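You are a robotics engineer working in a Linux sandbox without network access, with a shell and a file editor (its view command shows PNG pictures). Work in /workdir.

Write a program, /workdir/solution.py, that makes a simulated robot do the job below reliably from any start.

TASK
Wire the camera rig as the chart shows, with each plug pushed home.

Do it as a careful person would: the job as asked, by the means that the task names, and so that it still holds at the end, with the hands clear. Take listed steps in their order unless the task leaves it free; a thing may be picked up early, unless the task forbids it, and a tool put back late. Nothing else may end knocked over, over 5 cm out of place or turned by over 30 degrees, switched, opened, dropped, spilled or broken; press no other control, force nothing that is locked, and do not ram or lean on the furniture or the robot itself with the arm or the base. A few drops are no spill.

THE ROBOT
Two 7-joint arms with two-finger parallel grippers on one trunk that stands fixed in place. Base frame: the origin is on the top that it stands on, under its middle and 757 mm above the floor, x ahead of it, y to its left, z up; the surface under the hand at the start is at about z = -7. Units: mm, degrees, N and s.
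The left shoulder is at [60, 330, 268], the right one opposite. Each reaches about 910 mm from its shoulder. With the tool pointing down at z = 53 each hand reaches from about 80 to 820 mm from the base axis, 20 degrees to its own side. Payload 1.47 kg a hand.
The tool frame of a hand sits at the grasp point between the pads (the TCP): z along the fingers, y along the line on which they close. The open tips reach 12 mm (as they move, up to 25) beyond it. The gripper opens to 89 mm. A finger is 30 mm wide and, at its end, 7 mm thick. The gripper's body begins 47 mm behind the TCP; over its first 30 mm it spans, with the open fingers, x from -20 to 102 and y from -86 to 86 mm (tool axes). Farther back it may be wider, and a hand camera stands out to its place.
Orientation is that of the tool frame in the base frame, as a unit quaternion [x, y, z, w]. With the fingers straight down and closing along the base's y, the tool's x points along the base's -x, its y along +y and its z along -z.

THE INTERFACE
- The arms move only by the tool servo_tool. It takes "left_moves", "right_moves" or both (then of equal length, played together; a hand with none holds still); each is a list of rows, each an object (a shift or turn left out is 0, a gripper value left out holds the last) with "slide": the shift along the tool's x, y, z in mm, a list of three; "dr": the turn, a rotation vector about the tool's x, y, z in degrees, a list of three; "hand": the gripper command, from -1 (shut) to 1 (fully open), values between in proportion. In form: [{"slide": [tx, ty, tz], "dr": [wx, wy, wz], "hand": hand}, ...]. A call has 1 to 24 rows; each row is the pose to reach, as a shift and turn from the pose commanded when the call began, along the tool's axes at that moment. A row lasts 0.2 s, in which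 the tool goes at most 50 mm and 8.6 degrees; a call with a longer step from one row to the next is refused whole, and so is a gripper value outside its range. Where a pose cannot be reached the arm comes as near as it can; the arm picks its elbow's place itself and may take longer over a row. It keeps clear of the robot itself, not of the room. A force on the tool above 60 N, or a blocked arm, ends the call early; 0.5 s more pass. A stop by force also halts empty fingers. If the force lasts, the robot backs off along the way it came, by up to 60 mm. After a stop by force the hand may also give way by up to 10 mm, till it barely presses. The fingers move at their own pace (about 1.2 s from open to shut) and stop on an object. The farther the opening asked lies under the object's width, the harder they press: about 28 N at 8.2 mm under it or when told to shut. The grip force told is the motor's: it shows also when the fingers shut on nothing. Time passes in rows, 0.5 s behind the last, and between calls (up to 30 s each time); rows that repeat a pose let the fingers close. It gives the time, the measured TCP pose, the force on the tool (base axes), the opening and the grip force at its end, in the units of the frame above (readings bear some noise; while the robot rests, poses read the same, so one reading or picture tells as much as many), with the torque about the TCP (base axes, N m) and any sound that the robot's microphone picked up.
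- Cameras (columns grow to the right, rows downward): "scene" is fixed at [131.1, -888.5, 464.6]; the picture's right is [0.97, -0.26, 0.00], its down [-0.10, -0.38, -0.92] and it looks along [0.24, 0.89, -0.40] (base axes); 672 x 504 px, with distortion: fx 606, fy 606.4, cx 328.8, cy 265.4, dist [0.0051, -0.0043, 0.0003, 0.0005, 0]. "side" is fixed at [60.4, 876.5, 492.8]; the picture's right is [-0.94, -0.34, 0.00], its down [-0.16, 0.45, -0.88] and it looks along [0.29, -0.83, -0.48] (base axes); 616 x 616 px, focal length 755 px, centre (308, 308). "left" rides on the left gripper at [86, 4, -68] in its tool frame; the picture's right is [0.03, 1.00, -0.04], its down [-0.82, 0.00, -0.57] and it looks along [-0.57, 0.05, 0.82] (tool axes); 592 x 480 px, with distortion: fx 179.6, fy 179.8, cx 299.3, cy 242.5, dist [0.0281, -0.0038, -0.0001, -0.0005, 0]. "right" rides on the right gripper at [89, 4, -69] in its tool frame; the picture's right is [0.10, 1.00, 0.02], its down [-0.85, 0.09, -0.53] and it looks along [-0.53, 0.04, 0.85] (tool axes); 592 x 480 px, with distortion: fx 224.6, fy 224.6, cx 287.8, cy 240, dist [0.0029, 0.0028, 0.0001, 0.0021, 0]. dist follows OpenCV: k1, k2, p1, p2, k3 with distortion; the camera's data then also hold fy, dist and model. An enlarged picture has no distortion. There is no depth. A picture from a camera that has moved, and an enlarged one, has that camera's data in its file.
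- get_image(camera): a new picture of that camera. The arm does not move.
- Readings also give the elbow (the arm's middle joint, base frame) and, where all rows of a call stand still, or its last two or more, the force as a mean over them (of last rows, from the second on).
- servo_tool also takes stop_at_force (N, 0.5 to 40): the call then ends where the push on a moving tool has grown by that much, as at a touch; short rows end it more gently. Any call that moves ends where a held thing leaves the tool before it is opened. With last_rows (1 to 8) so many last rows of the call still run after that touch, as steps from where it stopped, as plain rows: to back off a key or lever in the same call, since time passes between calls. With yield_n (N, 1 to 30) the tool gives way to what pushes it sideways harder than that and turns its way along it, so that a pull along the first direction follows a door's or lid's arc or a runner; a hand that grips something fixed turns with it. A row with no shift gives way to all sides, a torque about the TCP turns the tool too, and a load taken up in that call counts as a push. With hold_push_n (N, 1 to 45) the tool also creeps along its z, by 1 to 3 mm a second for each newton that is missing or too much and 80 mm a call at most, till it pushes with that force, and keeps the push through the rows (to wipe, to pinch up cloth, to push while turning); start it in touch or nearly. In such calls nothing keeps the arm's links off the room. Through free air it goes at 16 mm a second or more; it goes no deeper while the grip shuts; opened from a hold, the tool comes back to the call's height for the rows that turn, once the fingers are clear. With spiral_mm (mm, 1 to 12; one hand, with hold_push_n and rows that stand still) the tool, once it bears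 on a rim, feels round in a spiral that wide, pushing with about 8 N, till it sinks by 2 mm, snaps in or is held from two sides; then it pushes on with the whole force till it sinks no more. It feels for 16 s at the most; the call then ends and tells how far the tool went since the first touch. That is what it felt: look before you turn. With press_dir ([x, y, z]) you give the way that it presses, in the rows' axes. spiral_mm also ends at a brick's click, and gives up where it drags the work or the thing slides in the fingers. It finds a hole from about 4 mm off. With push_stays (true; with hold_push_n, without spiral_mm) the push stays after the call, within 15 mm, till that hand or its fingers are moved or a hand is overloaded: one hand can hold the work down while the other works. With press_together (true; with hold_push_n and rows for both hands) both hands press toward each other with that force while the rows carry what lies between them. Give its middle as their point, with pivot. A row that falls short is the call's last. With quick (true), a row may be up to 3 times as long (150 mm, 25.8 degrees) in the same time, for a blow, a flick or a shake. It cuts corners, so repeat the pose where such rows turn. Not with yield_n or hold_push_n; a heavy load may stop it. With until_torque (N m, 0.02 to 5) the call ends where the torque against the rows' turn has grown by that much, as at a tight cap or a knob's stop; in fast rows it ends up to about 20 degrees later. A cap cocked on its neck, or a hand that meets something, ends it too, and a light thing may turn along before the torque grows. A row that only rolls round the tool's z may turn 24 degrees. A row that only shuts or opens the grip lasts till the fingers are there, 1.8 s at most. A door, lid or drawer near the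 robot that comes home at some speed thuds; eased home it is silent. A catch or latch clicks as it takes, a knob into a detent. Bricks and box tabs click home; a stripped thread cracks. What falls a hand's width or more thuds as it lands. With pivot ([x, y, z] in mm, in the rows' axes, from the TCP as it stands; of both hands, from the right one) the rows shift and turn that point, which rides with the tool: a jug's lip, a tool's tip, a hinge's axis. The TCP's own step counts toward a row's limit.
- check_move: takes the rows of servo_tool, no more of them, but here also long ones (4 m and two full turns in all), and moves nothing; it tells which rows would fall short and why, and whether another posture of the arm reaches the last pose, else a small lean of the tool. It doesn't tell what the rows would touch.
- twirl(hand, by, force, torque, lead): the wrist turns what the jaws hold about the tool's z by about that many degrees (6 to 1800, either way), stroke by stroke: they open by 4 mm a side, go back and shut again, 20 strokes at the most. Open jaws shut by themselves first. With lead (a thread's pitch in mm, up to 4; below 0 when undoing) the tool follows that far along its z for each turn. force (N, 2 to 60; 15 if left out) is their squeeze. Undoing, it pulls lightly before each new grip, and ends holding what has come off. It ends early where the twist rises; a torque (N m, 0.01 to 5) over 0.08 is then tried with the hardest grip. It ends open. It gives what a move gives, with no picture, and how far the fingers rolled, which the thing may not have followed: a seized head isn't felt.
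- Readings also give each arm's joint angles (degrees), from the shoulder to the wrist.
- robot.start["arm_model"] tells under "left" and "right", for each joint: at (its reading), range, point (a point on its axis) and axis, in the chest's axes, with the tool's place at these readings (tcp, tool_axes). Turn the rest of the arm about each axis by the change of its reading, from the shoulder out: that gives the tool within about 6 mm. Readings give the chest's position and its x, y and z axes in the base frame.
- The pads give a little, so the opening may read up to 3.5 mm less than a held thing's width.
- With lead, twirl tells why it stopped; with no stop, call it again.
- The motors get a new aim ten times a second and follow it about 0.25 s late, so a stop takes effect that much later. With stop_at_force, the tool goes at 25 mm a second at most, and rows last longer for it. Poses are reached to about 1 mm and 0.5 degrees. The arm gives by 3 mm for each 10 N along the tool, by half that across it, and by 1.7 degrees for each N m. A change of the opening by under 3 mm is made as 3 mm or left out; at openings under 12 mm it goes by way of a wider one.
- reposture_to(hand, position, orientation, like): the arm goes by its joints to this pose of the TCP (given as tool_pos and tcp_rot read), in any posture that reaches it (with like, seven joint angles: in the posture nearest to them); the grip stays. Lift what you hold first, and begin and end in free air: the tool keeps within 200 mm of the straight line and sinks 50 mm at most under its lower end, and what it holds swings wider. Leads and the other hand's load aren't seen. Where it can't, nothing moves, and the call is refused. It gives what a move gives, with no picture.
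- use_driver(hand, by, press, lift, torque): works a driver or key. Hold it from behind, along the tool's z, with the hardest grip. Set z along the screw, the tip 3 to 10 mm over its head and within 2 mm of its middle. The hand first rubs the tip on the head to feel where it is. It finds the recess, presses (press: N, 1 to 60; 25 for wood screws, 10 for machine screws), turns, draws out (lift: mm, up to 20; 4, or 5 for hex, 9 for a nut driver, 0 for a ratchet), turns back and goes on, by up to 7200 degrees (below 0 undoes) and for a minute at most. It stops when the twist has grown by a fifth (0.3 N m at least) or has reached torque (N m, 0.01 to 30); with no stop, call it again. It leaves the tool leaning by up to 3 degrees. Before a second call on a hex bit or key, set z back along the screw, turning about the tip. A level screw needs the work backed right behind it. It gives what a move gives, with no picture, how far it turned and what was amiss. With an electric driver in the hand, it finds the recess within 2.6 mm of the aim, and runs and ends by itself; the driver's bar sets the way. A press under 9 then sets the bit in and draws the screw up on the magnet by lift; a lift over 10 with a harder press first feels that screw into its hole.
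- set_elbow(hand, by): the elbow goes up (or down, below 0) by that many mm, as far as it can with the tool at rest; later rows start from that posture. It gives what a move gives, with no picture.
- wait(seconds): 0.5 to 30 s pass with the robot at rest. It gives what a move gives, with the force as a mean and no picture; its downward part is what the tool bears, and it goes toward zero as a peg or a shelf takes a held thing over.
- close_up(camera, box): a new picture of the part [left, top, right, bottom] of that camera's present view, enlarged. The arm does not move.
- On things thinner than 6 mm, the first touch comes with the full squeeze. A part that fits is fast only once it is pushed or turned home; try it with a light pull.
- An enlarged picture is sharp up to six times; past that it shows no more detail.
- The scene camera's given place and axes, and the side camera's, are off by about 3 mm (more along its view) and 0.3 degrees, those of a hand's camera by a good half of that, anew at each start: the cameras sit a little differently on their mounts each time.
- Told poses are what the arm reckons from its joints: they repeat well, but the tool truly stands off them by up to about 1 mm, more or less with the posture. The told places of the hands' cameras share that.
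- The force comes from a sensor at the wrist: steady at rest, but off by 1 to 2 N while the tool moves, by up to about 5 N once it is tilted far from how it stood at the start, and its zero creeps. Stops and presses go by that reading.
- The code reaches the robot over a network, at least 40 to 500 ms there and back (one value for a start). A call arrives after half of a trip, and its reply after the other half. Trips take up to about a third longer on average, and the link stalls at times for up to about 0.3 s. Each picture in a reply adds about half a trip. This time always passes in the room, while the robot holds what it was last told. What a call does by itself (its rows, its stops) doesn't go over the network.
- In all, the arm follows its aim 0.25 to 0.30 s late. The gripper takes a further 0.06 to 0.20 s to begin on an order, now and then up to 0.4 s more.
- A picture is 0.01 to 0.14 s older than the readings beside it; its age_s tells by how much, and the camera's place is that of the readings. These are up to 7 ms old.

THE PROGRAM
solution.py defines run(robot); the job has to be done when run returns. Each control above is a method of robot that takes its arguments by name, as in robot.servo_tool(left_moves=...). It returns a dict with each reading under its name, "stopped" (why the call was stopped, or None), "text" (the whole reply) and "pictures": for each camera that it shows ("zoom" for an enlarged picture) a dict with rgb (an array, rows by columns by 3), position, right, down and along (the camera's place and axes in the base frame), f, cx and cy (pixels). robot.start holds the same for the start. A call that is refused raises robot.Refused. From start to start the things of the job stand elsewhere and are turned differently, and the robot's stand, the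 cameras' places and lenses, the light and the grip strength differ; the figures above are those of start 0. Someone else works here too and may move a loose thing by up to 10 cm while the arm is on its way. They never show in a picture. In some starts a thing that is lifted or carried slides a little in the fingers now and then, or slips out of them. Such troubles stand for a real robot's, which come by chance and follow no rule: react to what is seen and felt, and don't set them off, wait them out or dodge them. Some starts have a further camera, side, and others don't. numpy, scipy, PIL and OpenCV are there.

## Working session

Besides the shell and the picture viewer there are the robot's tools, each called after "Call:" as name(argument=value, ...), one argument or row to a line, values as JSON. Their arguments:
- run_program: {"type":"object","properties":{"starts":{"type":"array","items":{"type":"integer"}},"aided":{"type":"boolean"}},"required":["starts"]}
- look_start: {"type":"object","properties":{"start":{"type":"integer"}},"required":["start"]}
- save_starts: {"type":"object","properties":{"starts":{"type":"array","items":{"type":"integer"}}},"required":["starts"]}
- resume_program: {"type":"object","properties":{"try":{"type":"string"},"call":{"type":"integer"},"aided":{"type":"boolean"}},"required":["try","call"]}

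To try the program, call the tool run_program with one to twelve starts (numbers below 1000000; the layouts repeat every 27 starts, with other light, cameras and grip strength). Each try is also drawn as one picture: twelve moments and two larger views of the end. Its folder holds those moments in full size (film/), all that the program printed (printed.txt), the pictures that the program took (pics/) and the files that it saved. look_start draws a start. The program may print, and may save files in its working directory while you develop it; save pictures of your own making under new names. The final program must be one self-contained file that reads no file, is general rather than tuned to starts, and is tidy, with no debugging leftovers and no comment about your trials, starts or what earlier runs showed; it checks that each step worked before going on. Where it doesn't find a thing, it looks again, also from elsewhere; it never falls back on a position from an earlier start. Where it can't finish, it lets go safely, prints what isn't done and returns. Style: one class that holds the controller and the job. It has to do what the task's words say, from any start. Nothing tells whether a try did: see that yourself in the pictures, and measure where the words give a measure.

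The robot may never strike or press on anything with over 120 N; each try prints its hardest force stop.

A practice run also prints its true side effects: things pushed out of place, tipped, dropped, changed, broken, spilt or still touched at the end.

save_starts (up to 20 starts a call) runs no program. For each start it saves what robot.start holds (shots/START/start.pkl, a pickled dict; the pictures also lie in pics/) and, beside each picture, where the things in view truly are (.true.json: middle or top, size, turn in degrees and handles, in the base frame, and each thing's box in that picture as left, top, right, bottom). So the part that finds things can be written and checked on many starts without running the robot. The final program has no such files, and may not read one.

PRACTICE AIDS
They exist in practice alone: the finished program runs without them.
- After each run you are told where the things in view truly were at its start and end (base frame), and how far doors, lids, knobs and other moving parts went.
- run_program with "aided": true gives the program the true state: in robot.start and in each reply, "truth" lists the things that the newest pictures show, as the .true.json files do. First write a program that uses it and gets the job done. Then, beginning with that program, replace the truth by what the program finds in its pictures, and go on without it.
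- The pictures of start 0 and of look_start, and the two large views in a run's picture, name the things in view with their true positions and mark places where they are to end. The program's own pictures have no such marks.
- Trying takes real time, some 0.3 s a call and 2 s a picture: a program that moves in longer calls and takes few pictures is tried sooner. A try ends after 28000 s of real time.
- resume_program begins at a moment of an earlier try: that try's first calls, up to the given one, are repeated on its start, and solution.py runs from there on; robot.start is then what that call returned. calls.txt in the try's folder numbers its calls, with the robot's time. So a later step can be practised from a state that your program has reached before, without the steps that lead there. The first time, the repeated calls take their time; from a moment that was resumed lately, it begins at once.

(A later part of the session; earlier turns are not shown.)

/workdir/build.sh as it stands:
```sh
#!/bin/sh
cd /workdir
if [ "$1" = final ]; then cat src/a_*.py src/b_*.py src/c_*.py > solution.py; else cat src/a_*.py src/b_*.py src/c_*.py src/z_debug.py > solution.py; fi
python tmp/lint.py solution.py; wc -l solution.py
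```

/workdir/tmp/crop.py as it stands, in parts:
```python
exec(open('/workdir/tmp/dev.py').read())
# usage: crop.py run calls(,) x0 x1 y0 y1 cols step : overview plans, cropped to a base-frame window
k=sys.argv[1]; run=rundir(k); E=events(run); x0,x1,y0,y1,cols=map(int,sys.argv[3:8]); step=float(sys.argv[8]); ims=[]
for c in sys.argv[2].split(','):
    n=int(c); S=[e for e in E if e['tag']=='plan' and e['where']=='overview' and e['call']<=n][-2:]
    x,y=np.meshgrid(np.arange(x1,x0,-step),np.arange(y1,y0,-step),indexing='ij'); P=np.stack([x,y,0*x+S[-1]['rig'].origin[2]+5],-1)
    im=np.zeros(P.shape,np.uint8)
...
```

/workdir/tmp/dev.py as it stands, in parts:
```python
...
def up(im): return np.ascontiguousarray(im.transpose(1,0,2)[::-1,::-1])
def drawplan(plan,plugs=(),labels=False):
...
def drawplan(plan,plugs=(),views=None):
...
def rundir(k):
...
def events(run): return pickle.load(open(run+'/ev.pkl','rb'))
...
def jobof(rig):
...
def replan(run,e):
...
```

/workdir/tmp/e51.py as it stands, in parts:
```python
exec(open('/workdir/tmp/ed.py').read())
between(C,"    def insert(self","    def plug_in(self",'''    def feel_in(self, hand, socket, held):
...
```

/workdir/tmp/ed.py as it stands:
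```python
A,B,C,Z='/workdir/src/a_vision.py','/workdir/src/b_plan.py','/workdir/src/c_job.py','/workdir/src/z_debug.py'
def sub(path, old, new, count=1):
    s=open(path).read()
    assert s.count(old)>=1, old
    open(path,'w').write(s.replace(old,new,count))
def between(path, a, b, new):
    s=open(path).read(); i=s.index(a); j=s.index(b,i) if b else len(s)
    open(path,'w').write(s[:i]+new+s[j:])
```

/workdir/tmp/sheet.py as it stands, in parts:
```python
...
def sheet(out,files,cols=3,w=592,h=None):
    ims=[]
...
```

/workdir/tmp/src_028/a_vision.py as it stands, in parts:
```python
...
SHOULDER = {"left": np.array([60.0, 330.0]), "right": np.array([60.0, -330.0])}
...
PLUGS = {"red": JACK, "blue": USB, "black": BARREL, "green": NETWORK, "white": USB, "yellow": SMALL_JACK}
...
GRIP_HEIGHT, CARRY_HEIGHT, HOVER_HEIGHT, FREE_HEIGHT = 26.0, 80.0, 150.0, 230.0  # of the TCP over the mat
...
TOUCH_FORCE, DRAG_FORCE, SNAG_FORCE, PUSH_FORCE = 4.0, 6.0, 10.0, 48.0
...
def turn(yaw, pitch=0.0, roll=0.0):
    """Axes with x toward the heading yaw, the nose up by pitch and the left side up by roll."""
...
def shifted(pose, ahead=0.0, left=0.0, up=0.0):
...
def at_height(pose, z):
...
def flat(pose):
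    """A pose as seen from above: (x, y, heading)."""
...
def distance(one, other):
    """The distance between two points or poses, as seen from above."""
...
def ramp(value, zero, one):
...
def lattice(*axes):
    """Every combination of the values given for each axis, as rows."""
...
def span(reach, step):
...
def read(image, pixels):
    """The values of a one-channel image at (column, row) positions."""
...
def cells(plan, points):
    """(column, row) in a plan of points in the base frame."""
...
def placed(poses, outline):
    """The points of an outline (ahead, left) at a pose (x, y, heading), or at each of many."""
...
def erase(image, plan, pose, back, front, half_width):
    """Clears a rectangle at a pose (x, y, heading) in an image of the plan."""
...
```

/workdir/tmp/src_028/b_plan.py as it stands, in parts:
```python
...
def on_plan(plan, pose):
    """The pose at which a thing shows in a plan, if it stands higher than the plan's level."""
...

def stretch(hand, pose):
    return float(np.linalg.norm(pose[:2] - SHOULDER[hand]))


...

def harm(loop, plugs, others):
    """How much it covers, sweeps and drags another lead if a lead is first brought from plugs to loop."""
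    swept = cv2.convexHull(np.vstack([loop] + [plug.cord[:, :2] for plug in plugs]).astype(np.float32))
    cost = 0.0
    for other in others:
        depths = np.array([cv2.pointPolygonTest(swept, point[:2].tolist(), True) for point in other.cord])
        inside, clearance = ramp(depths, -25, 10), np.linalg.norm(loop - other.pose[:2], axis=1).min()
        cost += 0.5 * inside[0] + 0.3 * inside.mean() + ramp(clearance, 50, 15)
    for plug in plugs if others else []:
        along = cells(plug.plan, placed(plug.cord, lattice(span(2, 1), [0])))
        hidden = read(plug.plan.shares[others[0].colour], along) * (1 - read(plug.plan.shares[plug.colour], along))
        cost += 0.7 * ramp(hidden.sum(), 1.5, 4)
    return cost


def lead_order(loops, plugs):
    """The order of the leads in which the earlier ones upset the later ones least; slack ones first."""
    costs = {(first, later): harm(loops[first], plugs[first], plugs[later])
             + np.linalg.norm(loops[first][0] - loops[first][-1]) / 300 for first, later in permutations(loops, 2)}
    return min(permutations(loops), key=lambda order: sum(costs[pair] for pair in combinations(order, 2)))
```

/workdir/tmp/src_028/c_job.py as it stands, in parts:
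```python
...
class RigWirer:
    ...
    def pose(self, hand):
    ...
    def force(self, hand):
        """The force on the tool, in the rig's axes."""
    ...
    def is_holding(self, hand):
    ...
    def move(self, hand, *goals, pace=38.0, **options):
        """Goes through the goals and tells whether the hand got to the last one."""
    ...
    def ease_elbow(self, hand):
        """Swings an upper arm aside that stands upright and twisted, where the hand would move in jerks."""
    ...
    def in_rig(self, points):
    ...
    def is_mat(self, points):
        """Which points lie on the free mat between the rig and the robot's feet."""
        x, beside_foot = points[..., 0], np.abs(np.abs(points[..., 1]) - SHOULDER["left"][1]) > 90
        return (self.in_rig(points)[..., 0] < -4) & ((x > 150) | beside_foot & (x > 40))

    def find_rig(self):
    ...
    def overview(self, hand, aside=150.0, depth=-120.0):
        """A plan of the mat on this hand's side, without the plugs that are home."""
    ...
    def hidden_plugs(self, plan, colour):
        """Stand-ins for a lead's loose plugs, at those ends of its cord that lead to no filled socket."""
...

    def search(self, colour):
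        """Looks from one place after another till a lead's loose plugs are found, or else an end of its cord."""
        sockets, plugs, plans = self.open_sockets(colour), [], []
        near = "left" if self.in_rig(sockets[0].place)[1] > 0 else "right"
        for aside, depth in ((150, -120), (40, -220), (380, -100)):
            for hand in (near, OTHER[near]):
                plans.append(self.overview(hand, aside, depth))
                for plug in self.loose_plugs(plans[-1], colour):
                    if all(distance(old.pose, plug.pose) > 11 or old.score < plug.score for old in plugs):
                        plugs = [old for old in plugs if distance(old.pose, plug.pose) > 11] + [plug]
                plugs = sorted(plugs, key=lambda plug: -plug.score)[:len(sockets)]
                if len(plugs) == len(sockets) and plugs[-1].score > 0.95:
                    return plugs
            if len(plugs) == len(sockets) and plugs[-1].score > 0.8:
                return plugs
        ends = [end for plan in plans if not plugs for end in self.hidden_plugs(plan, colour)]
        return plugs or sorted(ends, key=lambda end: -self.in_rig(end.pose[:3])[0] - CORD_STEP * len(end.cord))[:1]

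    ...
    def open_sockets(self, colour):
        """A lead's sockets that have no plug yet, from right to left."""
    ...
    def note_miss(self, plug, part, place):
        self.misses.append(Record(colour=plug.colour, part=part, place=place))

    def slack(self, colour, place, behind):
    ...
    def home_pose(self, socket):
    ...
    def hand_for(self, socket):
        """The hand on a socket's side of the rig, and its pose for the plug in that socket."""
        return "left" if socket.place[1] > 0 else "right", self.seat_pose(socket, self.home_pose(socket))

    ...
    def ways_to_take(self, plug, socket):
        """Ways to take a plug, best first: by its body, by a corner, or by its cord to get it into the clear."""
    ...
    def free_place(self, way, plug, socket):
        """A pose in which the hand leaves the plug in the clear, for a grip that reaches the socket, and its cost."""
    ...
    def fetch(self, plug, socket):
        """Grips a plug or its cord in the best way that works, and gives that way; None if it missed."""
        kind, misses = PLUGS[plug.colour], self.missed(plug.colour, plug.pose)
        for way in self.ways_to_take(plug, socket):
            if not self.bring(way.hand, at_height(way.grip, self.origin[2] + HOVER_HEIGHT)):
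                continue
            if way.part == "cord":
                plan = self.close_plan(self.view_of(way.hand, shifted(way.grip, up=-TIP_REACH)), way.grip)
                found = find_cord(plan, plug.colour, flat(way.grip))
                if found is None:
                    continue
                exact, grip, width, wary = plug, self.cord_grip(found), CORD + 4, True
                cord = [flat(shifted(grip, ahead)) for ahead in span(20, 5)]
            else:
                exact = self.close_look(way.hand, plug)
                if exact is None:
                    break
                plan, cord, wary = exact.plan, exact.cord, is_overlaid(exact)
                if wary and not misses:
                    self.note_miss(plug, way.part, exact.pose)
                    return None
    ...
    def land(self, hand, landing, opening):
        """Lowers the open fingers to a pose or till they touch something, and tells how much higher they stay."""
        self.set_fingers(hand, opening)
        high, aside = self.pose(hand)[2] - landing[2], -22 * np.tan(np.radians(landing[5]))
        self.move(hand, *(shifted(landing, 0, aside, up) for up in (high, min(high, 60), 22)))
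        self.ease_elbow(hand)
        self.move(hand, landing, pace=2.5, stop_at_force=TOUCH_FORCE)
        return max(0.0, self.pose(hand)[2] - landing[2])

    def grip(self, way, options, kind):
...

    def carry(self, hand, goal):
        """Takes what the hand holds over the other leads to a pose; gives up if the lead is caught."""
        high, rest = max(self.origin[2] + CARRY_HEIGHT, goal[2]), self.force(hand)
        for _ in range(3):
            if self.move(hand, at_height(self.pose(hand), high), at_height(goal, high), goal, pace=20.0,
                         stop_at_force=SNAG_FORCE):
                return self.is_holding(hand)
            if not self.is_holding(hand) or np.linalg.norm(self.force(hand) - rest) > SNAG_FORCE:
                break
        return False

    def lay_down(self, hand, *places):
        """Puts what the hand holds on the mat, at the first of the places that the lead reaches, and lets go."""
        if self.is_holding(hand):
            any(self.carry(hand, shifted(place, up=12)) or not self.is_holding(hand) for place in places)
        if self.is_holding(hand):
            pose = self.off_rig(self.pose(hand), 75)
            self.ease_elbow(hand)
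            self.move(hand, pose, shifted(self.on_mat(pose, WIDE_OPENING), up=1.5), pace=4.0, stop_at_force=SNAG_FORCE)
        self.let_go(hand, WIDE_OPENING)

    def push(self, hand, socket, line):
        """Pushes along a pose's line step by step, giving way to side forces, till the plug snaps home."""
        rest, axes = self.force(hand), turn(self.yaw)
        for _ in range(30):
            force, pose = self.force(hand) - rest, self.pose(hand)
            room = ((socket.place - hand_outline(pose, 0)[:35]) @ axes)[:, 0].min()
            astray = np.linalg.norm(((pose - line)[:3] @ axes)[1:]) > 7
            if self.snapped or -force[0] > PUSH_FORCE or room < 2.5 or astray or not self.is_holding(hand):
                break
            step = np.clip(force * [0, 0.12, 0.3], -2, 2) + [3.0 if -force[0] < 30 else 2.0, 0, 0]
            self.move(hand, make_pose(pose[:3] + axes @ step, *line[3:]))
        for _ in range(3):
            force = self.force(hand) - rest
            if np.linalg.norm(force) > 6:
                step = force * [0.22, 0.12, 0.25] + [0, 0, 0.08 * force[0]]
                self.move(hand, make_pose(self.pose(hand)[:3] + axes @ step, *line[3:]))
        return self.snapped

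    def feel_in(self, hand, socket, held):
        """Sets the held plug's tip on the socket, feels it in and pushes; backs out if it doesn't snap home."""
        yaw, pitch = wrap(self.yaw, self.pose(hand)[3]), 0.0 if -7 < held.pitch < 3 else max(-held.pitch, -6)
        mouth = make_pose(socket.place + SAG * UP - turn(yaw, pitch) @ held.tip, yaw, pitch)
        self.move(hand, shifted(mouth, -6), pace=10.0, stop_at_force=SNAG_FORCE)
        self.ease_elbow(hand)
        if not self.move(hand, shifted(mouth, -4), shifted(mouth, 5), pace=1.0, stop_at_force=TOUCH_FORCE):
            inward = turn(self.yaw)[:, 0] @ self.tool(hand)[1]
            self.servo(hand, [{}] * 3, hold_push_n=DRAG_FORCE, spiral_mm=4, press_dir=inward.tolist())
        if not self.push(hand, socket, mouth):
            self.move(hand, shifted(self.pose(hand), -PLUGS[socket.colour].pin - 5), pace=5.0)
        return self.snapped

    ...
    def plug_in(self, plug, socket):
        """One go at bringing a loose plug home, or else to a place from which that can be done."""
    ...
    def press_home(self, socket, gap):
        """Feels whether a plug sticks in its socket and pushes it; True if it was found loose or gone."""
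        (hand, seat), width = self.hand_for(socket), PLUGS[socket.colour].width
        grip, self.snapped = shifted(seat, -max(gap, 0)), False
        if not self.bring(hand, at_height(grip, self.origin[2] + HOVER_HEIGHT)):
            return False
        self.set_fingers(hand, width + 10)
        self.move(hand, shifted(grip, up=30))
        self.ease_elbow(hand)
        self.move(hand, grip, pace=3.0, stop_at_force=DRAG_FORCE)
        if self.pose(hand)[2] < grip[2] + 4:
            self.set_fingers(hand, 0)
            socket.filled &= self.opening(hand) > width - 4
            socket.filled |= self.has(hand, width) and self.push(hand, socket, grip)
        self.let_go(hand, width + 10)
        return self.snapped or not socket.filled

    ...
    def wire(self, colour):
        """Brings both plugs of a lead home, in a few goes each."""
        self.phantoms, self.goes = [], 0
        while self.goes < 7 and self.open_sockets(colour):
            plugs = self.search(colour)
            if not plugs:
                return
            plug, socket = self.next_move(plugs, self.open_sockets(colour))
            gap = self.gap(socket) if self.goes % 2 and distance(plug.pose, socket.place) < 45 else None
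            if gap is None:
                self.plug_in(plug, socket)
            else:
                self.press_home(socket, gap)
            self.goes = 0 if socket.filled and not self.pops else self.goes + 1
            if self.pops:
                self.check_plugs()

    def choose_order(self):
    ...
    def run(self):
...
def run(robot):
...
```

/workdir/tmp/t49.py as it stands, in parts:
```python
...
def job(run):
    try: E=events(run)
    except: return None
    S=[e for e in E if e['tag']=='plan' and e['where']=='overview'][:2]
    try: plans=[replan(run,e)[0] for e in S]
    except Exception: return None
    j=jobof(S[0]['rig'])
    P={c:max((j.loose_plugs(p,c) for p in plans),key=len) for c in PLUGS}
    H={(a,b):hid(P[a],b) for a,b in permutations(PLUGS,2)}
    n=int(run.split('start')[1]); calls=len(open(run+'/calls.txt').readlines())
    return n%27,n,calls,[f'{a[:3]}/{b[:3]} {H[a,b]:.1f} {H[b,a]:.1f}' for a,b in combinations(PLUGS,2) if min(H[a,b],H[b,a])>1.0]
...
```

```bash
cd /workdir && cat > tmp/t51.py <<'E'
exec(open('/workdir/tmp/dev.py').read())
import re
for a in sys.argv[1:]:
    k,c=a.split(':'); run=rundir(k); L=open(run+'/log.txt').read().split('\n')
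    i=next(i for i,l in enumerate(L) if l.startswith(f'[{c} ') and '< look_in_hand' in l)
    s=next(l for l in L[i::-1] if '> plug_in' in l); place=np.array(re.search(r'place=\[(.*?)\]',s).group(1).split(),float)
    yaw=next(e for e in events(run) if e['tag']=='plan')['rig'].yaw; R=turn(yaw)
    tip=np.array(re.search(r'tip=\[(.*?)\]',L[i]).group(1).split(),float); p=float(L[i].split('pitch=')[1][:-1]); hp=0 if -7<p<3 else max(-p,-6)
    j=next(k for k in range(i,len(L)) if '< push' in L[k]); out=[]
    for x in L[i:j]:
        if '   . ' not in x: continue
        P=np.array(eval(re.search(r'(\[[-0-9., ]+\]) F',x).group(1))); F=np.array(eval(re.search(r'F (\[[-0-9., ]+\])',x).group(1)))@R
        t=(P+turn(yaw,hp)@tip-place)@R
        out.append(('S' if 'spiral' in x else '!' if 'stopped' in x else '')+f"({t[0]:.1f} {t[1]:.1f} {t[2]:.1f}|{F[0]:.0f} {F[1]:.0f} {F[2]:.0f})")
    nxt=next((l for l in L[j:] if 'fit look_in_hand' in l),'')
    print(a,re.search(r'name=(.*?) colour',s).group(1),p,*out[:14],'->',nxt.split('hand')[-1][:40])
E
python tmp/t51.py 24.59:53 24.59:67 24.59:223 24.59:284 27.113:631 27.113:1496 27.113:1530 27.140:103 28.122:145 28.122:161 28.122:403 28.194:208 28.194:729 28.141:156 28.131:235 28.129:237 28.167:1503
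```

```text
24.59:53 LAN -4.05 (-6.2 -0.3 -0.1|-0 -0 -0) !(1.3 -0.1 0.3|-1 -0 -0) S(7.0 -1.3 -2.1|-9 -2 10) (7.4 -0.2 -3.2|-11 -1 9) (7.8 0.3 -4.2|-17 -5 11) (8.2 0.2 -4.6|-20 -5 11) (9.7 -0.3 -5.3|-22 -4 11) (11.0 0.2 -5.8|-23 -4 9) (16.7 -0.4 -6.9|-19 -1 5) (16.7 -0.4 -6.9|-16 -1 8) (16.7 -0.3 -6.9|-16 -3 12) (16.8 -0.3 -7.0|-12 -1 10) ->  [-4.9 -0.3  1.1  0.   0.3  0. ] 0.82 tr
24.59:67 LAN 0.32 (-6.5 0.1 -0.1|0 -0 -0) (3.8 0.5 0.8|-3 1 1) (3.9 0.5 0.8|-10 -3 4) (3.9 0.5 0.8|-13 -3 4) (3.9 0.5 0.7|-18 -4 3) (4.1 0.5 0.8|-22 -3 3) (5.0 0.9 0.0|-24 -2 1) (7.2 0.5 -1.1|-24 -1 -1) (10.8 0.5 -2.7|-24 -2 -3) (13.1 0.4 -3.1|-24 0 -4) (15.1 0.7 -4.3|-27 -1 -1) (15.0 0.7 -4.4|-20 0 0) (15.0 0.7 -4.4|-15 2 1) (15.0 0.6 -4.3|-9 3 0) ->  [-16.7  -0.2   0.8  -0.2   9.9   0.3] 0
24.59:223 DC IN -1.51 (-6.2 0.1 0.9|0 -0 0) !(1.8 -0.4 0.1|-1 -0 -0) S(6.2 -0.7 -1.2|-7 -4 5) (6.5 0.4 -2.1|-12 -1 7) (6.7 0.4 -2.4|-16 -1 8) (6.8 0.5 -2.8|-19 -2 7) (7.5 0.3 -3.5|-23 -1 7) (8.9 0.4 -4.3|-24 -3 5) (11.6 0.3 -5.0|-25 -3 4) (13.8 0.4 -5.3|-25 -3 4) (16.9 0.4 -5.8|-25 -3 4) (16.9 0.3 -6.0|-19 -5 3) (16.9 0.3 -6.0|-17 -3 5) (17.0 0.4 -5.9|-13 -3 5) ->  [-9.1  0.   0.8 -0.2  3.7  0. ] 0.79 tr
24.59:284 DC IN 1.84 (-5.7 -0.2 0.2|-1 -0 -0) !(1.9 -0.3 1.1|-1 -0 0) S(5.9 0.2 -1.5|-8 -7 2) (5.8 0.6 -1.8|-12 -6 3) (6.1 0.4 -1.6|-17 -5 4) (6.2 0.3 -1.9|-21 -4 5) (6.7 0.3 -2.0|-25 -4 4) (7.5 0.5 -1.9|-26 -6 2) (11.8 0.3 -2.3|-25 -5 2) (13.0 0.3 -2.5|-27 -6 0) (14.5 0.3 -2.4|-29 -5 3) (14.6 0.3 -2.5|-35 -5 5) (14.7 0.3 -2.5|-38 -4 4) (14.8 0.3 -2.5|-41 -4 4) ->  [-6.5 -0.3 -0.1  0.1 -8.6  0.1] 0.84 tr
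27.113:631 USB 1 -2.4 (-5.8 0.3 0.9|1 -0 -0) !(2.6 0.1 -0.8|-0 0 -0) S(5.5 -0.3 -0.8|-8 6 10) (6.0 0.6 -2.6|-12 7 9) (6.3 0.4 -4.1|-16 8 9) (7.4 0.4 -5.6|-19 7 9) (8.4 0.4 -7.4|-19 5 5) (9.4 0.6 -8.8|-15 5 5) (9.8 0.6 -9.9|-13 5 5) (10.3 0.8 -10.9|-10 5 6) ->  [-1.1 -0.1  2.4 -0.   6.2  0.2] 0.72 tr
27.113:1496 POWER -2.94 (-5.0 0.1 -0.5|1 -1 -0) !(-0.6 0.2 0.2|0 -1 -0) S(2.5 0.6 -1.6|-5 0 2) (2.5 0.2 -1.8|-10 -0 3) (2.9 0.1 -2.0|-15 1 4) (4.0 0.3 -2.7|-19 -0 6) (4.3 0.2 -2.8|-22 -1 3) (4.9 -0.1 -3.4|-25 -0 4) (6.4 0.1 -3.6|-28 0 4) (8.2 0.1 -3.9|-28 -1 2) (14.6 0.1 -3.1|-22 0 0) (14.7 -0.0 -3.1|-17 -1 -1) (14.8 0.0 -3.0|-13 1 1) (14.9 0.0 -3.0|-9 0 0) ->  [-10.2  -0.2  -0.3  -0.   -2.5   0. ] 0
27.113:1530 POWER -1.27 (-4.9 0.8 0.9|1 -1 0) !(-0.4 -0.1 -0.3|2 -2 -0) S(2.9 -0.2 -1.9|-6 3 2) (2.8 -0.4 -2.4|-14 4 6) (2.7 -0.2 -2.4|-17 3 6) (3.8 -0.2 -2.7|-20 2 4) (3.8 -0.2 -3.0|-25 2 4) (4.4 -0.0 -3.7|-27 2 5) (6.3 -0.1 -3.8|-28 2 2) (9.8 -0.1 -3.8|-28 4 3) (11.7 -0.2 -3.9|-28 3 0) (14.7 -0.3 -4.1|-27 4 0) (16.0 -0.3 -4.0|-33 4 5) (16.0 -0.3 -4.0|-22 4 0) ->  [-11.9  -0.3   0.3   0.1   4.3  -0. ] 0
27.140:103 CAMERA B 0.91 (-5.4 -0.4 0.6|-0 -0 0) !(2.4 0.7 -0.3|-1 -1 -0) S(7.6 0.4 -0.7|-8 -6 5) (7.9 0.7 -1.2|-11 -6 6) (8.2 0.6 -1.9|-17 -6 7) (9.3 0.5 -2.6|-18 -7 6) (11.5 0.5 -3.3|-19 -6 5) (13.2 0.5 -4.0|-21 -6 6) (15.7 0.2 -4.3|-22 -6 5) (15.9 0.4 -4.4|-18 -6 5) (15.9 0.4 -4.4|-12 -6 4) ->  [-4.8 -0.1  0.5 -0.2  1.5 -0.2] 0.84 tr
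28.122:145 USB 2 -3.18 !(-29.9 -0.7 -0.8|-1 -0 1) (-30.3 -0.5 0.1|-3 -1 1) !(-30.3 -0.4 0.4|-0 0 0) S(-28.1 1.4 1.8|-4 -1 1) (-27.9 0.3 0.8|-10 -4 2) (-27.2 -0.7 0.5|-15 -4 3) (-26.7 -1.7 0.7|-18 -6 3) (-25.5 -3.2 0.8|-22 -9 4) (-24.3 -5.1 1.5|-25 -12 5) (-20.8 -9.7 1.6|-27 -18 7) (-21.2 -9.0 3.8|-17 -12 5) (-21.1 -8.4 5.0|-13 -8 4) (-21.0 -8.1 6.1|-8 -5 2) ->  [ 1.1 -0.9  1.7  0.3 -3.1  0.9] 0.81 tr
28.122:161 USB 2 -3.12 !(-53.8 4.7 -11.6|-2 -1 1) !(-53.3 4.2 -11.8|-1 -1 0) S(-24.1 -6.7 -6.6|-2 -1 0) ->  [ 3.7 -0.5  0.4  0.4  6.4  0.6] 0.69 tr
28.122:403 STOP -4.97 (-5.0 0.7 1.4|-0 -0 0) (5.0 -0.5 -0.7|1 -0 -3) (7.2 -0.2 -0.6|-1 -0 -2) (9.5 -0.4 -1.0|-1 1 -4) (10.2 -0.3 -1.2|-8 -2 0) (10.3 -0.5 -1.1|-13 -1 -0) (10.3 -0.5 -1.1|-18 -2 1) (10.4 -0.5 -1.1|-21 -3 0) (10.5 -0.4 -1.1|-25 -3 0) (10.5 -0.4 -1.1|-29 -2 0) (10.5 -0.4 -1.1|-34 -3 1) (10.6 -0.4 -1.2|-35 -2 -0) (10.8 -0.4 -1.3|-37 -2 -1) (10.9 -0.4 -1.3|-40 -2 -1) ->  [ 3.2 -0.2 -0.5  0.3 -5.3  0. ] 0.96 tr
28.194:208 USB 2 -0.41 (-5.2 0.3 0.7|-1 -0 -1) (4.3 -0.3 0.9|-1 -0 -1) (6.9 -0.3 -0.5|-2 -0 -1) (7.4 -0.2 -0.4|-7 1 -1) (8.1 -0.1 -0.5|-12 4 2) (9.1 0.2 -0.5|-15 4 2) (10.1 0.0 -0.6|-17 3 0) (12.0 -0.0 -0.5|-17 3 0) (11.9 -0.0 -0.9|-12 0 -0) (12.2 -0.1 -0.7|-7 -1 -2) (12.2 -0.1 -0.7|-6 -2 -2) ->  [-3.8 -0.1 -0.2  0.  -1.3  0.2] 0.68 tr
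28.194:729 USB 2 -5.25 (-6.0 -0.4 0.3|-0 -2 -1) (3.9 0.2 1.0|-2 -1 -1) (3.8 -1.0 0.0|-8 0 2) (4.0 -0.9 0.3|-10 -0 0) (4.0 -0.8 0.4|-16 2 3) (3.9 -1.0 0.1|-21 3 3) (4.0 -1.0 0.2|-25 2 4) (3.9 -0.9 0.0|-28 1 1) (4.0 -1.1 0.1|-34 5 4) (3.9 -0.9 0.1|-34 2 1) (4.0 -1.0 0.2|-38 4 3) (3.9 -1.0 -0.1|-39 1 -0) (3.9 -1.0 0.0|-43 3 2) (3.9 -1.1 0.0|-45 2 1) ->  [ 1.4 -0.2  0.2  0.2  0.1 -0.1] 0.71 tr
28.141:156 USB 2 -4.81 (-7.7 0.6 -0.7|-4 1 -2) !(-3.0 0.7 -0.2|-4 1 -2) S(-2.1 -1.7 -1.7|-7 1 0) (-2.2 -2.0 -2.2|-13 0 2) (-2.2 -2.1 -2.3|-20 -1 5) (-2.0 -2.1 -2.1|-23 -0 3) (-2.3 -2.2 -2.7|-29 0 2) (-2.1 -1.9 -2.6|-35 -2 4) (-1.6 -1.6 -3.2|-39 -0 2) (-1.5 -1.6 -3.5|-41 0 1) (-1.3 -1.9 -4.1|-42 -1 2) (-0.9 -1.8 -4.6|-41 -1 1) (-0.0 -1.6 -5.2|-42 -1 2) (0.1 -1.7 -5.9|-42 -2 1) ->  [ 0.2  0.1  1.5 -0.3  3.9  0.5] 0.71 tr
28.131:235 DC IN -4.45 !(-41.2 4.5 -3.8|-0 0 -1) !(-40.2 5.5 -3.9|-2 2 -1) S(4.6 12.7 -5.6|-0 0 -1) ->  [ 5.   0.3  0.6  0.2 -5.3 -0.2] 0.78 tr
28.129:237 POWER 2.57 (-6.0 1.0 -0.5|0 0 -0) !(3.5 -0.5 0.5|-1 0 -0) S(2.9 4.2 7.4|-7 3 -1) ->  [ 1.   0.2  0.6  0.   1.8 -0.2] 0.82 tr
28.167:1503 POWER 5.5 (-6.8 -0.0 -0.0|1 -1 0) !(-2.6 0.2 0.3|0 -1 0) S(1.8 0.0 -0.2|0 -0 -0) (1.8 0.5 -0.9|-6 1 2) (2.0 0.4 -0.8|-10 1 0) (2.6 0.1 -1.5|-14 1 2) (4.4 0.2 -2.3|-16 1 1) (6.2 0.4 -2.5|-17 1 0) (7.8 0.4 -2.2|-20 1 -0) (9.4 0.5 -2.6|-22 0 -0) (11.4 0.2 -2.9|-24 2 1) (12.2 0.4 -2.8|-28 1 1) (12.2 0.4 -2.8|-35 2 4) (12.2 0.4 -2.8|-38 2 2) ->  [-12.1  -0.2  -1.    0.1   8.9  -0. ] 0
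```

```bash
cd /workdir && cat > tmp/t52.py <<'E'
exec(open('/workdir/tmp/dev.py').read())
import re
def pushes(run):
    try: L=open(run+'/log.txt').read().split('\n'); yaw=next(e for e in events(run) if e['tag']=='plan')['rig'].yaw
    except Exception: return
    R=turn(yaw)
    for i,l in enumerate(L):
        if '> plug_in' in l: s=l; place=np.array(re.search(r'place=\[(.*?)\]',s).group(1).split(),float)
        if '< look_in_hand {' not in l: continue
        tip=np.array(re.search(r'tip=\[(.*?)\]',l).group(1).split(),float); p=float(l.split('pitch=')[1][:-1]); hp=0 if -7<p<3 else max(-p,-6)
        j=next(k for k in range(i,len(L)) if '< push' in L[k]); T=[];F=[];K=[]
        for x in L[i:j]:
            if '   . ' not in x: continue
            P=np.array(eval(re.search(r'(\[[-0-9., ]+\]) F',x).group(1))); F.append(np.array(eval(re.search(r'F (\[[-0-9., ]+\])',x).group(1)))@R)
            T.append((P+turn(yaw,hp)@tip-place)@R); K.append(('S' if 'spiral' in x else '!' if 'stopped' in x else '')+('*' if 'snap' in x else ''))
        yield Record(run=run[14:],call=l.split()[0][1:],T=np.array(T),F=np.array(F),K=K,ok='True' in L[j],hand=L[i+1].split()[3],colour=re.search(r'colour=(\w+)',s).group(1),name=re.search(r'name=(.*?) colour',s).group(1),pitch=p,tip=tip)
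if __name__=='__main__':
    runs=sorted(sum((glob.glob('/workdir/runs/'+g) for g in sys.argv[1:]),[]))
    A=[p for r in runs for p in pushes(r)]
    for c in PLUGS:
        S=[p for p in A if p.colour==c and p.ok]
        k=[next(i for i,x in enumerate(p.K) if '*' in x) for p in S]
        f=np.array([p.F[i-1] for p,i in zip(S,k)]); t=np.array([p.T[i-1] for p,i in zip(S,k)])
        print(c,len(S),'fail',sum(p.colour==c and not p.ok for p in A),'spiral',sum('S' in ''.join(p.K) for p in S),'Fx',np.percentile(-f[:,0],[10,50,90,100]).round(),'Fz',np.percentile(f[:,2],[10,50,90]).round(),'x',np.percentile(t[:,0],[10,50,90]).round(1),'z',np.percentile(t[:,2],[10,50,90]).round(1))
    X=[];Y=[]
    for p in A:
        for i in range(3,len(p.T)-1):
            if '*' in ''.join(p.K[:i+2]) or p.K[i+1] or not 5<-p.F[i,0]<22 or p.F[i+1,0]>p.F[i,0]-1: continue
            X.append([1,p.F[i,1],p.F[i,2]]); Y.append(np.r_[p.T[i+1]-p.T[i],p.F[i+1]-p.F[i]])
    X=np.array(X);Y=np.array(Y); print(len(X)); print(np.linalg.lstsq(X,Y,rcond=None)[0].round(3))
    for lo,hi in ((-9,-1),(-1,1),(1,3),(3,6),(6,15)):
        m=(X[:,2]>lo)&(X[:,2]<=hi); print(lo,hi,m.sum(),Y[m].mean(0))
E
python tmp/t52.py '025*' '027*' '028*'; grep -n "commanded pose now li" runs/028_start167/calls.txt | head -2; head -c 600 runs/028_start167/calls.txt
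```

```text
red 72 fail 1 spiral 21 Fx [ 8. 13. 21. 26.] Fz [-3. -2.  1.] x [23.8 25.4 27.5] z [-1.5 -0.3  0.2]
blue 74 fail 1 spiral 74 Fx [ 0. 13. 18. 36.] Fz [-2.  1.  4.] x [2.  4.9 7. ] z [-1.1 -0.2  0.7]
black 71 fail 6 spiral 63 Fx [ 1. 15. 20. 32.] Fz [-1.  2.  4.] x [3.4 5.7 7.7] z [-1.9  0.1  1. ]
green 72 fail 0 spiral 52 Fx [ 2. 12. 19. 29.] Fz [-1.  2.  4.] x [ 5.4  8.1 10.1] z [-0.9 -0.3  0.4]
white 71 fail 11 spiral 68 Fx [ 7. 14. 19. 36.] Fz [-2.  2.  3.] x [2.3 4.8 7.6] z [-1.6 -0.1  0.7]
yellow 72 fail 0 spiral 44 Fx [ 7. 13. 20. 25.] Fz [-1.  1.  4.] x [ 8.3 10.2 12.2] z [-0.9  0.2  0.8]
751
[[ 0.86 -0.01 -0.03 -4.1  -0.    1.25]
 [ 0.01  0.01  0.    0.04 -0.   -0.04]
 [-0.04  0.   -0.    0.17 -0.01 -0.41]]
-9 -1 60 [ 1.03 -0.01 -0.08 -4.35  0.06  2.19]
-1 1 189 [ 0.89 -0.   -0.05 -4.07 -0.01  1.32]
1 3 303 [ 0.73 -0.02 -0.02 -3.82 -0.01  0.43]
3 6 175 [ 0.65  0.02 -0.01 -3.39 -0.03 -0.67]
6 15 23 [ 0.67 -0.01 -0.3  -3.02 -0.11 -0.81]
1 1.2 s servo_tool
2 2.5 s servo_tool
3 2.5 s get_image
4 2.6 s get_image
5 5.2 s servo_tool
6 5.3 s close_up
7 7.1 s servo_tool
8 7.1 s close_up
9 10.1 s servo_tool
10 12.9 s servo_tool
11 13.0 s close_up
12 14.9 s servo_tool
13 14.9 s close_up
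14 17.0 s servo_tool
15 17.1 s close_up
16 19.4 s servo_tool
17 19.4 s close_up
18 20.7 s servo_tool
19 20.8 s close_up
20 23.7 s servo_tool
21 28.1 s servo_tool
22 28.1 s close_up
23 29.5 s servo_tool
24 29.6 s close_up
25 31.9 s servo_tool
26 31.9 s close_up
27 33.3 s servo_tool
28 33.4 s close_up
29 36.2 s servo_tool
30 36.3 s close_up
31 36.4 s clo
```

```bash
cd /workdir && python tmp/crop.py 28.122 40 170 470 -170 70 1 0.7 && cp tmp/a.png tmp/c1.png; python tmp/crop.py 28.125 40 190 490 -150 90 1 0.7 && cp tmp/a.png tmp/c2.png; python tmp/crop.py 28.131 40 140 440 -100 140 1 0.7 && cp tmp/a.png tmp/c3.png; ls -d runs/*start100 runs/*start64; grep -h "choose_order" runs/028_start12[25]/log.txt runs/028_start131/log.txt runs/025_start100/log.txt; python tmp/crop.py 25.100 40 140 500 -400 560 1 0.933 && python - <<'E'
import cv2,numpy as np
a=np.hstack([cv2.imread(f'/workdir/tmp/c{k}.png') for k in (1,2,3)]); b=cv2.imread('/workdir/tmp/a.png'); b=cv2.resize(b,(a.shape[1],b.shape[0]))
cv2.imwrite('/workdir/tmp/a.png',np.vstack([a,b]))
E
```

```text
runs/024_start64
runs/025_start100
[35 54] < choose_order [green, white, black, red, blue, yellow]
[35 55] < choose_order [black, green, white, blue, yellow, red]
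[35 58] < choose_order [green, red, black, blue, white, yellow]
[37 61] < choose_order [red, black, green, white, blue, yellow]
```

View /workdir/tmp/a.png

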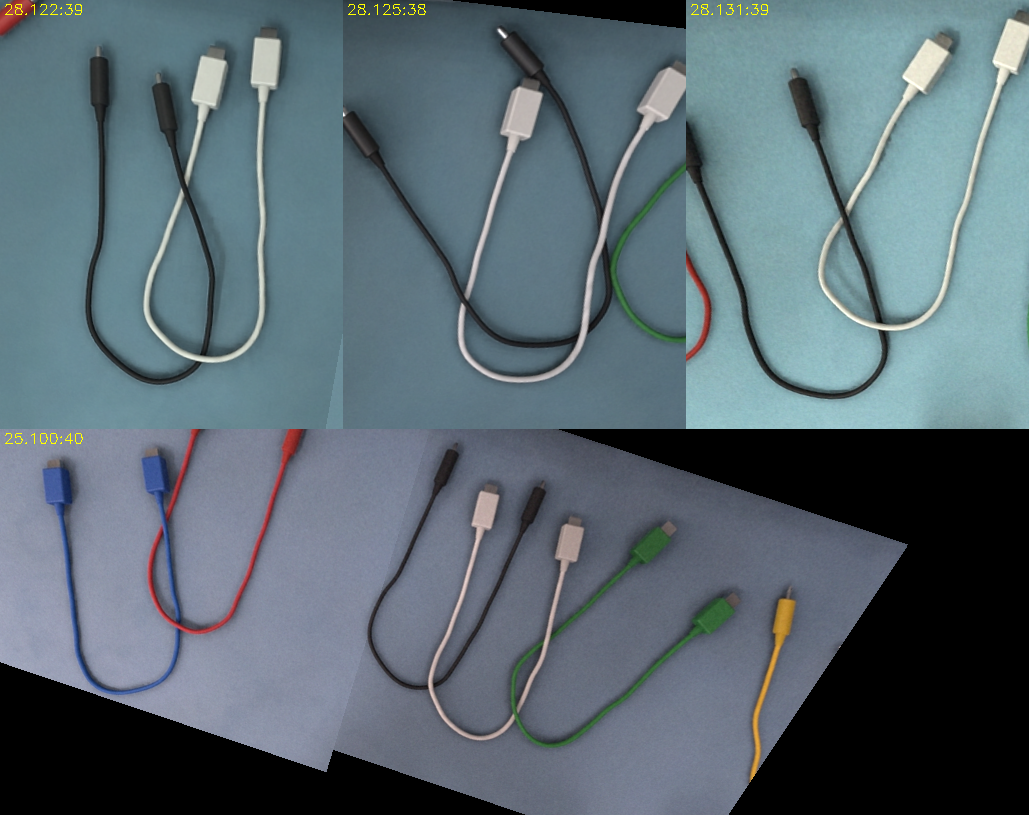

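```bash
cd /workdir && cat > tmp/t53.py <<'E'
exec(open('/workdir/tmp/dev.py').read())
from multiprocessing import Pool
import re
def job(run):
    try: E=events(run)
    except: return None
    S=[e for e in E if e['tag']=='plan' and e['where']=='overview'][:2]
    try: plans=[replan(run,e)[0] for e in S]
    except Exception: return None
    j=jobof(S[0]['rig']); it=iter(plans); j.overview=lambda h: next(it)
    new=j.choose_order(); old=re.search(r'choose_order \[(.*)\]',open(run+'/log.txt').read()).group(1).split(', ')
    n=int(run.split('start')[1]); calls=len(open(run+'/calls.txt').readlines()); f=lambda o:''.join({'black':'k'}.get(c,c[0]) for c in o)
    return n%27,n,calls,f(old),f(new)
if __name__=='__main__':
    runs=sorted(sum((glob.glob('/workdir/runs/'+g) for g in ('019*','024*','025*','027*','028*')),[]))
    R=sorted(r for r in Pool(2).map(job,runs) if r)
    for L in range(27): print(L,' | '.join(f"({r[2]}) {r[3]}"+('' if r[3]==r[4] else '>'+r[4]) for r in R if r[0]==L))
E
cat > tmp/e52.py <<'E'
exec(open('/workdir/tmp/ed.py').read())
between(B,"def harm(","def lead_order(",'''def pinned(plug, colour):
    """1 if a plug's cord runs under the lead of that colour, 0 if it doesn't."""
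    along = cells(plug.plan, placed(plug.cord, lattice(span(2, 1), [0])))
    hidden = read(plug.plan.shares[colour], along) * (1 - read(plug.plan.shares[plug.colour], along))
    return ramp(hidden.sum(), 1.5, 3.5)


def harm(loop, plugs, others):
    """How much it covers, sweeps and drags another lead if a lead is first brought from plugs to loop."""
    swept = cv2.convexHull(np.vstack([loop] + [plug.cord[:, :2] for plug in plugs]).astype(np.float32))
    cost = 0.0
    for other in others:
        depths = np.array([cv2.pointPolygonTest(swept, point[:2].tolist(), True) for point in other.cord])
        inside, clearance = ramp(depths, -25, 10), np.linalg.norm(loop - other.pose[:2], axis=1).min()
        cost += 0.5 * inside[0] + 0.3 * inside.mean() + ramp(clearance, 50, 15)
    if plugs and others:
        way = distance(np.vstack([plug.cord for plug in plugs]).mean(0), loop.mean(0))
        cost += max(pinned(plug, others[0].colour) for plug in plugs) * max(0.7, way / 40 - 3)
    return cost


''')
E
python tmp/e52.py; python tmp/t53.py
```

```text
0 (552) kgbwry | (464) kgwbyr | (525) kgwbyr
1 (467) kgrbyw
2 (579) gkwrby
3 (408) rkgbwy
4 (373) brkwgy
5 (495) gwkrby>kgwrby | (711) gwkrby>kgwrby | (541) gwkrby>kgwrby | (1758) gwkrby>kgwrby | (483) gwkrby>kgwrby | (2038) gwkrby>kgwrby | (808) gwkrby>kgwrby | (1304) gwkrby>kgwrby
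6 (723) gbrkwy | (431) gbrkwy | (489) gwbrky
7 (405) grbkwy
8 (468) gwrkby
9 (456) kgywrb | (508) kgywrb
10 (476) kwgrby
11 (373) gwkrby | (434) gwkrby
12 (459) kgwrby
13 (413) gbywrk | (451) gbywrk
14 (769) gwkrby>kgwrby | (710) gwkrby>kgwrby | (601) gwkrby>kgwrby
15 (508) rkbygw | (471) rkbygw
16 (410) kgwrby
17 (442) kgwrby | (540) wkgbry>kgwbry | (485) kgwbyr
18 (412) kgrbyw | (368) gkywrb
19 (523) rkgbwy | (510) rkgwby
20 (406) wbrkgy | (395) wbrkgy
21 (378) grkbwy | (932) gwrkby | (618) gwrkby | (415) gwrkby
22 (461) wgkrby>gwkrby | (463) wgkrby>gwkrby | (511) wgkrby>gwkrby
23 (436) grkbwy>wgrkby | (432) wgrkby | (500) grkbwy
24 (478) rkgbwy>kgwrby | (656) rkgwby>kgwrby | (442) rkgbwy>kgwrby | (793) kgwrby | (435) rkgwby
25 (422) kgywrb
26 (387) gwrkby
```

```bash
cd /workdir && cat > tmp/e53.py <<'E'
exec(open('/workdir/tmp/ed.py').read())
sub(C,'''        return (self.in_rig(points)[..., 0] < -4) & ((x > 150) | beside_foot & (x > 40))
''','''        return (self.in_rig(points)[..., 0] < -4) & ((x > 150) | beside_foot & (x > 40) & (np.hypot(x, y) > 85))
''')
sub(C,'''        x, beside_foot = points[..., 0], np.abs(np.abs(points[..., 1]) - SHOULDER["left"][1]) > 90
''','''        x, y = points[..., 0], points[..., 1]
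        beside_foot = np.abs(np.abs(y) - SHOULDER["left"][1]) > 90
''')
sub(C,'''        self.misses.append(Record(colour=plug.colour, part=part, place=place))
''','''        self.misses.append(Record(colour=plug.colour, part=part, place=place, lying=plug.pose))

    def is_stuck(self, plug):
        """Whether a plug has stayed where it is through two goes."""
        return sum(miss.colour == plug.colour and distance(miss.lying, plug.pose) < 45 for miss in self.misses) > 1
''')
sub(C,'''                if found is None:
                    continue
''','''                if found is None:
                    self.note_miss(plug, way.part, way.grip)
                    return None
''')
between(C,"    def carry(self","    def lay_down(self",'''    def pull_along(self, hand, *goals, pace):
        """Takes what the hand holds through the goals; goes on after a tug, and gives up if the lead is caught."""
        rest = self.force(hand)
        for _ in range(3):
            if self.move(hand, at_height(self.pose(hand), goals[0][2]), *goals, pace=pace, stop_at_force=SNAG_FORCE):
                return self.is_holding(hand)
            if not self.is_holding(hand) or np.linalg.norm(self.force(hand) - rest) > SNAG_FORCE:
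                break
        return False

    def carry(self, hand, goal):
        """Takes what the hand holds over the other leads to a pose."""
        return self.pull_along(hand, at_height(goal, max(self.origin[2] + CARRY_HEIGHT, goal[2])), goal, pace=20.0)

''')
sub(C,'''    def push(self, hand, socket, line):
        """Pushes along a pose's line step by step, giving way to side forces, till the plug snaps home."""
        rest, axes = self.force(hand), turn(self.yaw)
''','''    def push(self, hand, socket, line, rest):
        """Pushes along a pose's line, giving way sideways, till the plug snaps; rest is the free hand's force."""
        axes = turn(self.yaw)
''')
sub(C,'''            step = np.clip(force * [0, 0.12, 0.3], -2, 2) + [3.0 if -force[0] < 30 else 2.0, 0, 0]
''','''            ahead = (3.0 if -force[0] < 30 else 2.0) * ramp(np.linalg.norm(force[1:]) + force[0] / 6, 7, 3)
            step = np.clip(force * [0, 0.15, 0.3], -2, 2) + ahead * np.array([1, 0, 0.15])
''')
sub(C,'''        self.move(hand, shifted(mouth, -6), pace=10.0, stop_at_force=SNAG_FORCE)
        self.ease_elbow(hand)
''','''        if not self.pull_along(hand, shifted(mouth, -6), pace=10.0):
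            return False
        self.ease_elbow(hand)
        rest = self.force(hand)
''')
sub(C,"if not self.push(hand, socket, mouth):","if not self.push(hand, socket, mouth, rest):")
sub(C,'''        self.ease_elbow(hand)
        self.move(hand, grip, pace=3.0, stop_at_force=DRAG_FORCE)
''','''        self.ease_elbow(hand)
        rest = self.force(hand)
        self.move(hand, grip, pace=3.0, stop_at_force=DRAG_FORCE)
''')
sub(C,"self.push(hand, socket, grip)","self.push(hand, socket, grip, rest)")
sub(C,'''            if gap is None:
                self.plug_in(plug, socket)
            else:
                self.press_home(socket, gap)
''','''            if gap is None:
                ends = self.hidden_plugs(plug.plan, colour) if self.goes % 2 and self.is_stuck(plug) else []
                self.plug_in(min(ends, key=lambda end: distance(end.pose, plug.pose), default=plug), socket)
            else:
                self.press_home(socket, gap)
''')
E
python tmp/e53.py; ./build.sh; cat > tmp/t54.py <<'E'
exec(open('/workdir/tmp/dev.py').read())
ims=[]
for a in sys.argv[1:]:
    k,cs=a.split(':'); run=rundir(k); E=events(run)
    for c in cs.split(','):
        n=int(c[:-1]); colour={'k':'black','w':'white','g':'green','b':'blue','r':'red','y':'yellow'}[c[-1]]
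        e=min((e for e in E if e['tag']=='plan' and e['where']=='overview'),key=lambda e:abs(e['call']-n))
        plan,V=replan(run,e); j=jobof(e['rig']); j.goes=3
        for s in j.sockets:
            if s.filled: erase(plan.shares[s.colour], plan, flat(on_plan(plan, j.home_pose(s))), -30, 20, 14)
        im=drawplan(plan,(),V); pt=lambda p:tuple(cells(plan,p).astype(int).tolist())
        for end in j.hidden_plugs(plan,colour)[:1]:
            cv2.circle(im,pt(end.pose),5,(0,0,255),2)
            for q in end.cord: cv2.circle(im,pt(q),1,(255,255,0),-1)
            s=j.open_sockets(colour)[0]; W=j.ways_to_take(end,s)
            if W: cv2.arrowedLine(im,pt(W[0].grip),pt(j.free_place(W[0],end,s).pose),(255,0,255),2); print(c,len(W),round(W[0].cost,1),W[0].behind)
            cx=pt(end.pose)[1]; im=cv2.getRectSubPix(im,(im.shape[1],400),(im.shape[1]/2,float(cx)))
        ims.append(up(im))
sheet('/workdir/tmp/a.png',ims,3,400,350)
E
python tmp/t54.py 28.167:650k,692k,1597k,1704k,1827k,1986k
```

```text
1653 solution.py
650k 18 22.8 46.3
692k 16 59.3 46.3
1597k 16 24.0 46.3
1704k 16 29.9 46.3
1827k 32 12.6 46.3
1986k 42 13.6 66.3
```

View /workdir/tmp/a.png

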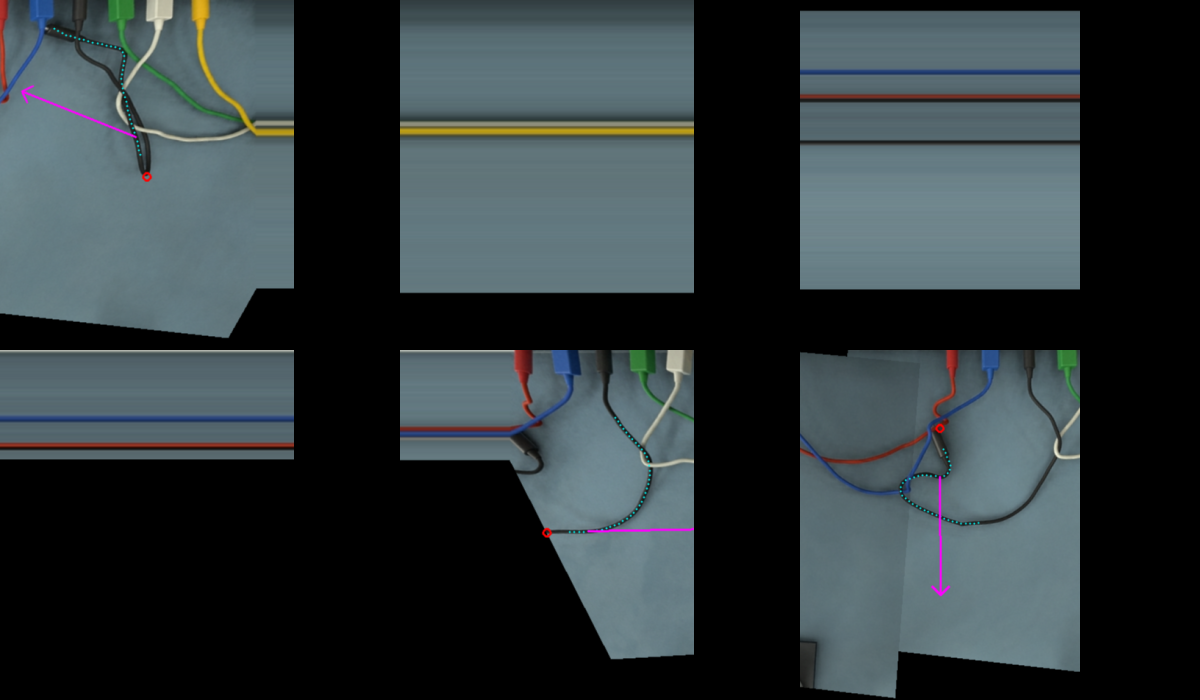

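```bash
cd /workdir && cat > tmp/e54.py <<'E'
exec(open('/workdir/tmp/ed.py').read())
sub(C,"+ ahead * np.array([1, 0, 0.15])","+ [ahead, 0, 0]")
sub(C,'''                ends = self.hidden_plugs(plug.plan, colour) if self.goes % 2 and self.is_stuck(plug) else []
                self.plug_in(min(ends, key=lambda end: distance(end.pose, plug.pose), default=plug), socket)
''','''                self.plug_in(self.stand_in(plug) if self.goes % 2 and self.is_stuck(plug) else plug, socket)
''')
sub(C,'''    def search(self, colour):''','''    def stand_in(self, plug):
        """The nearest end of the cord that shows of a stuck plug's lead, by which it may be drawn out."""
        ends = self.hidden_plugs(self.overview(near_hand(plug.pose)), plug.colour)
        return min(ends, key=lambda end: distance(end.pose, plug.pose), default=plug)

    def search(self, colour):''')
sub(C,'''return "left" if socket.place[1] > 0 else "right", self.seat_pose''','''return near_hand(socket.place), self.seat_pose''')
sub(C,'''near = "left" if self.in_rig(sockets[0].place)[1] > 0 else "right"''','''near = near_hand(self.in_rig(sockets[0].place))''')
sub(B,'''def stretch(hand, pose):''','''def near_hand(place):
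    return "left" if place[1] > 0 else "right"


def stretch(hand, pose):''')
E
python tmp/e54.py; ./build.sh; rm -rf tmp/src_029; cp -r src tmp/src_029
```

```text
1661 solution.py
```

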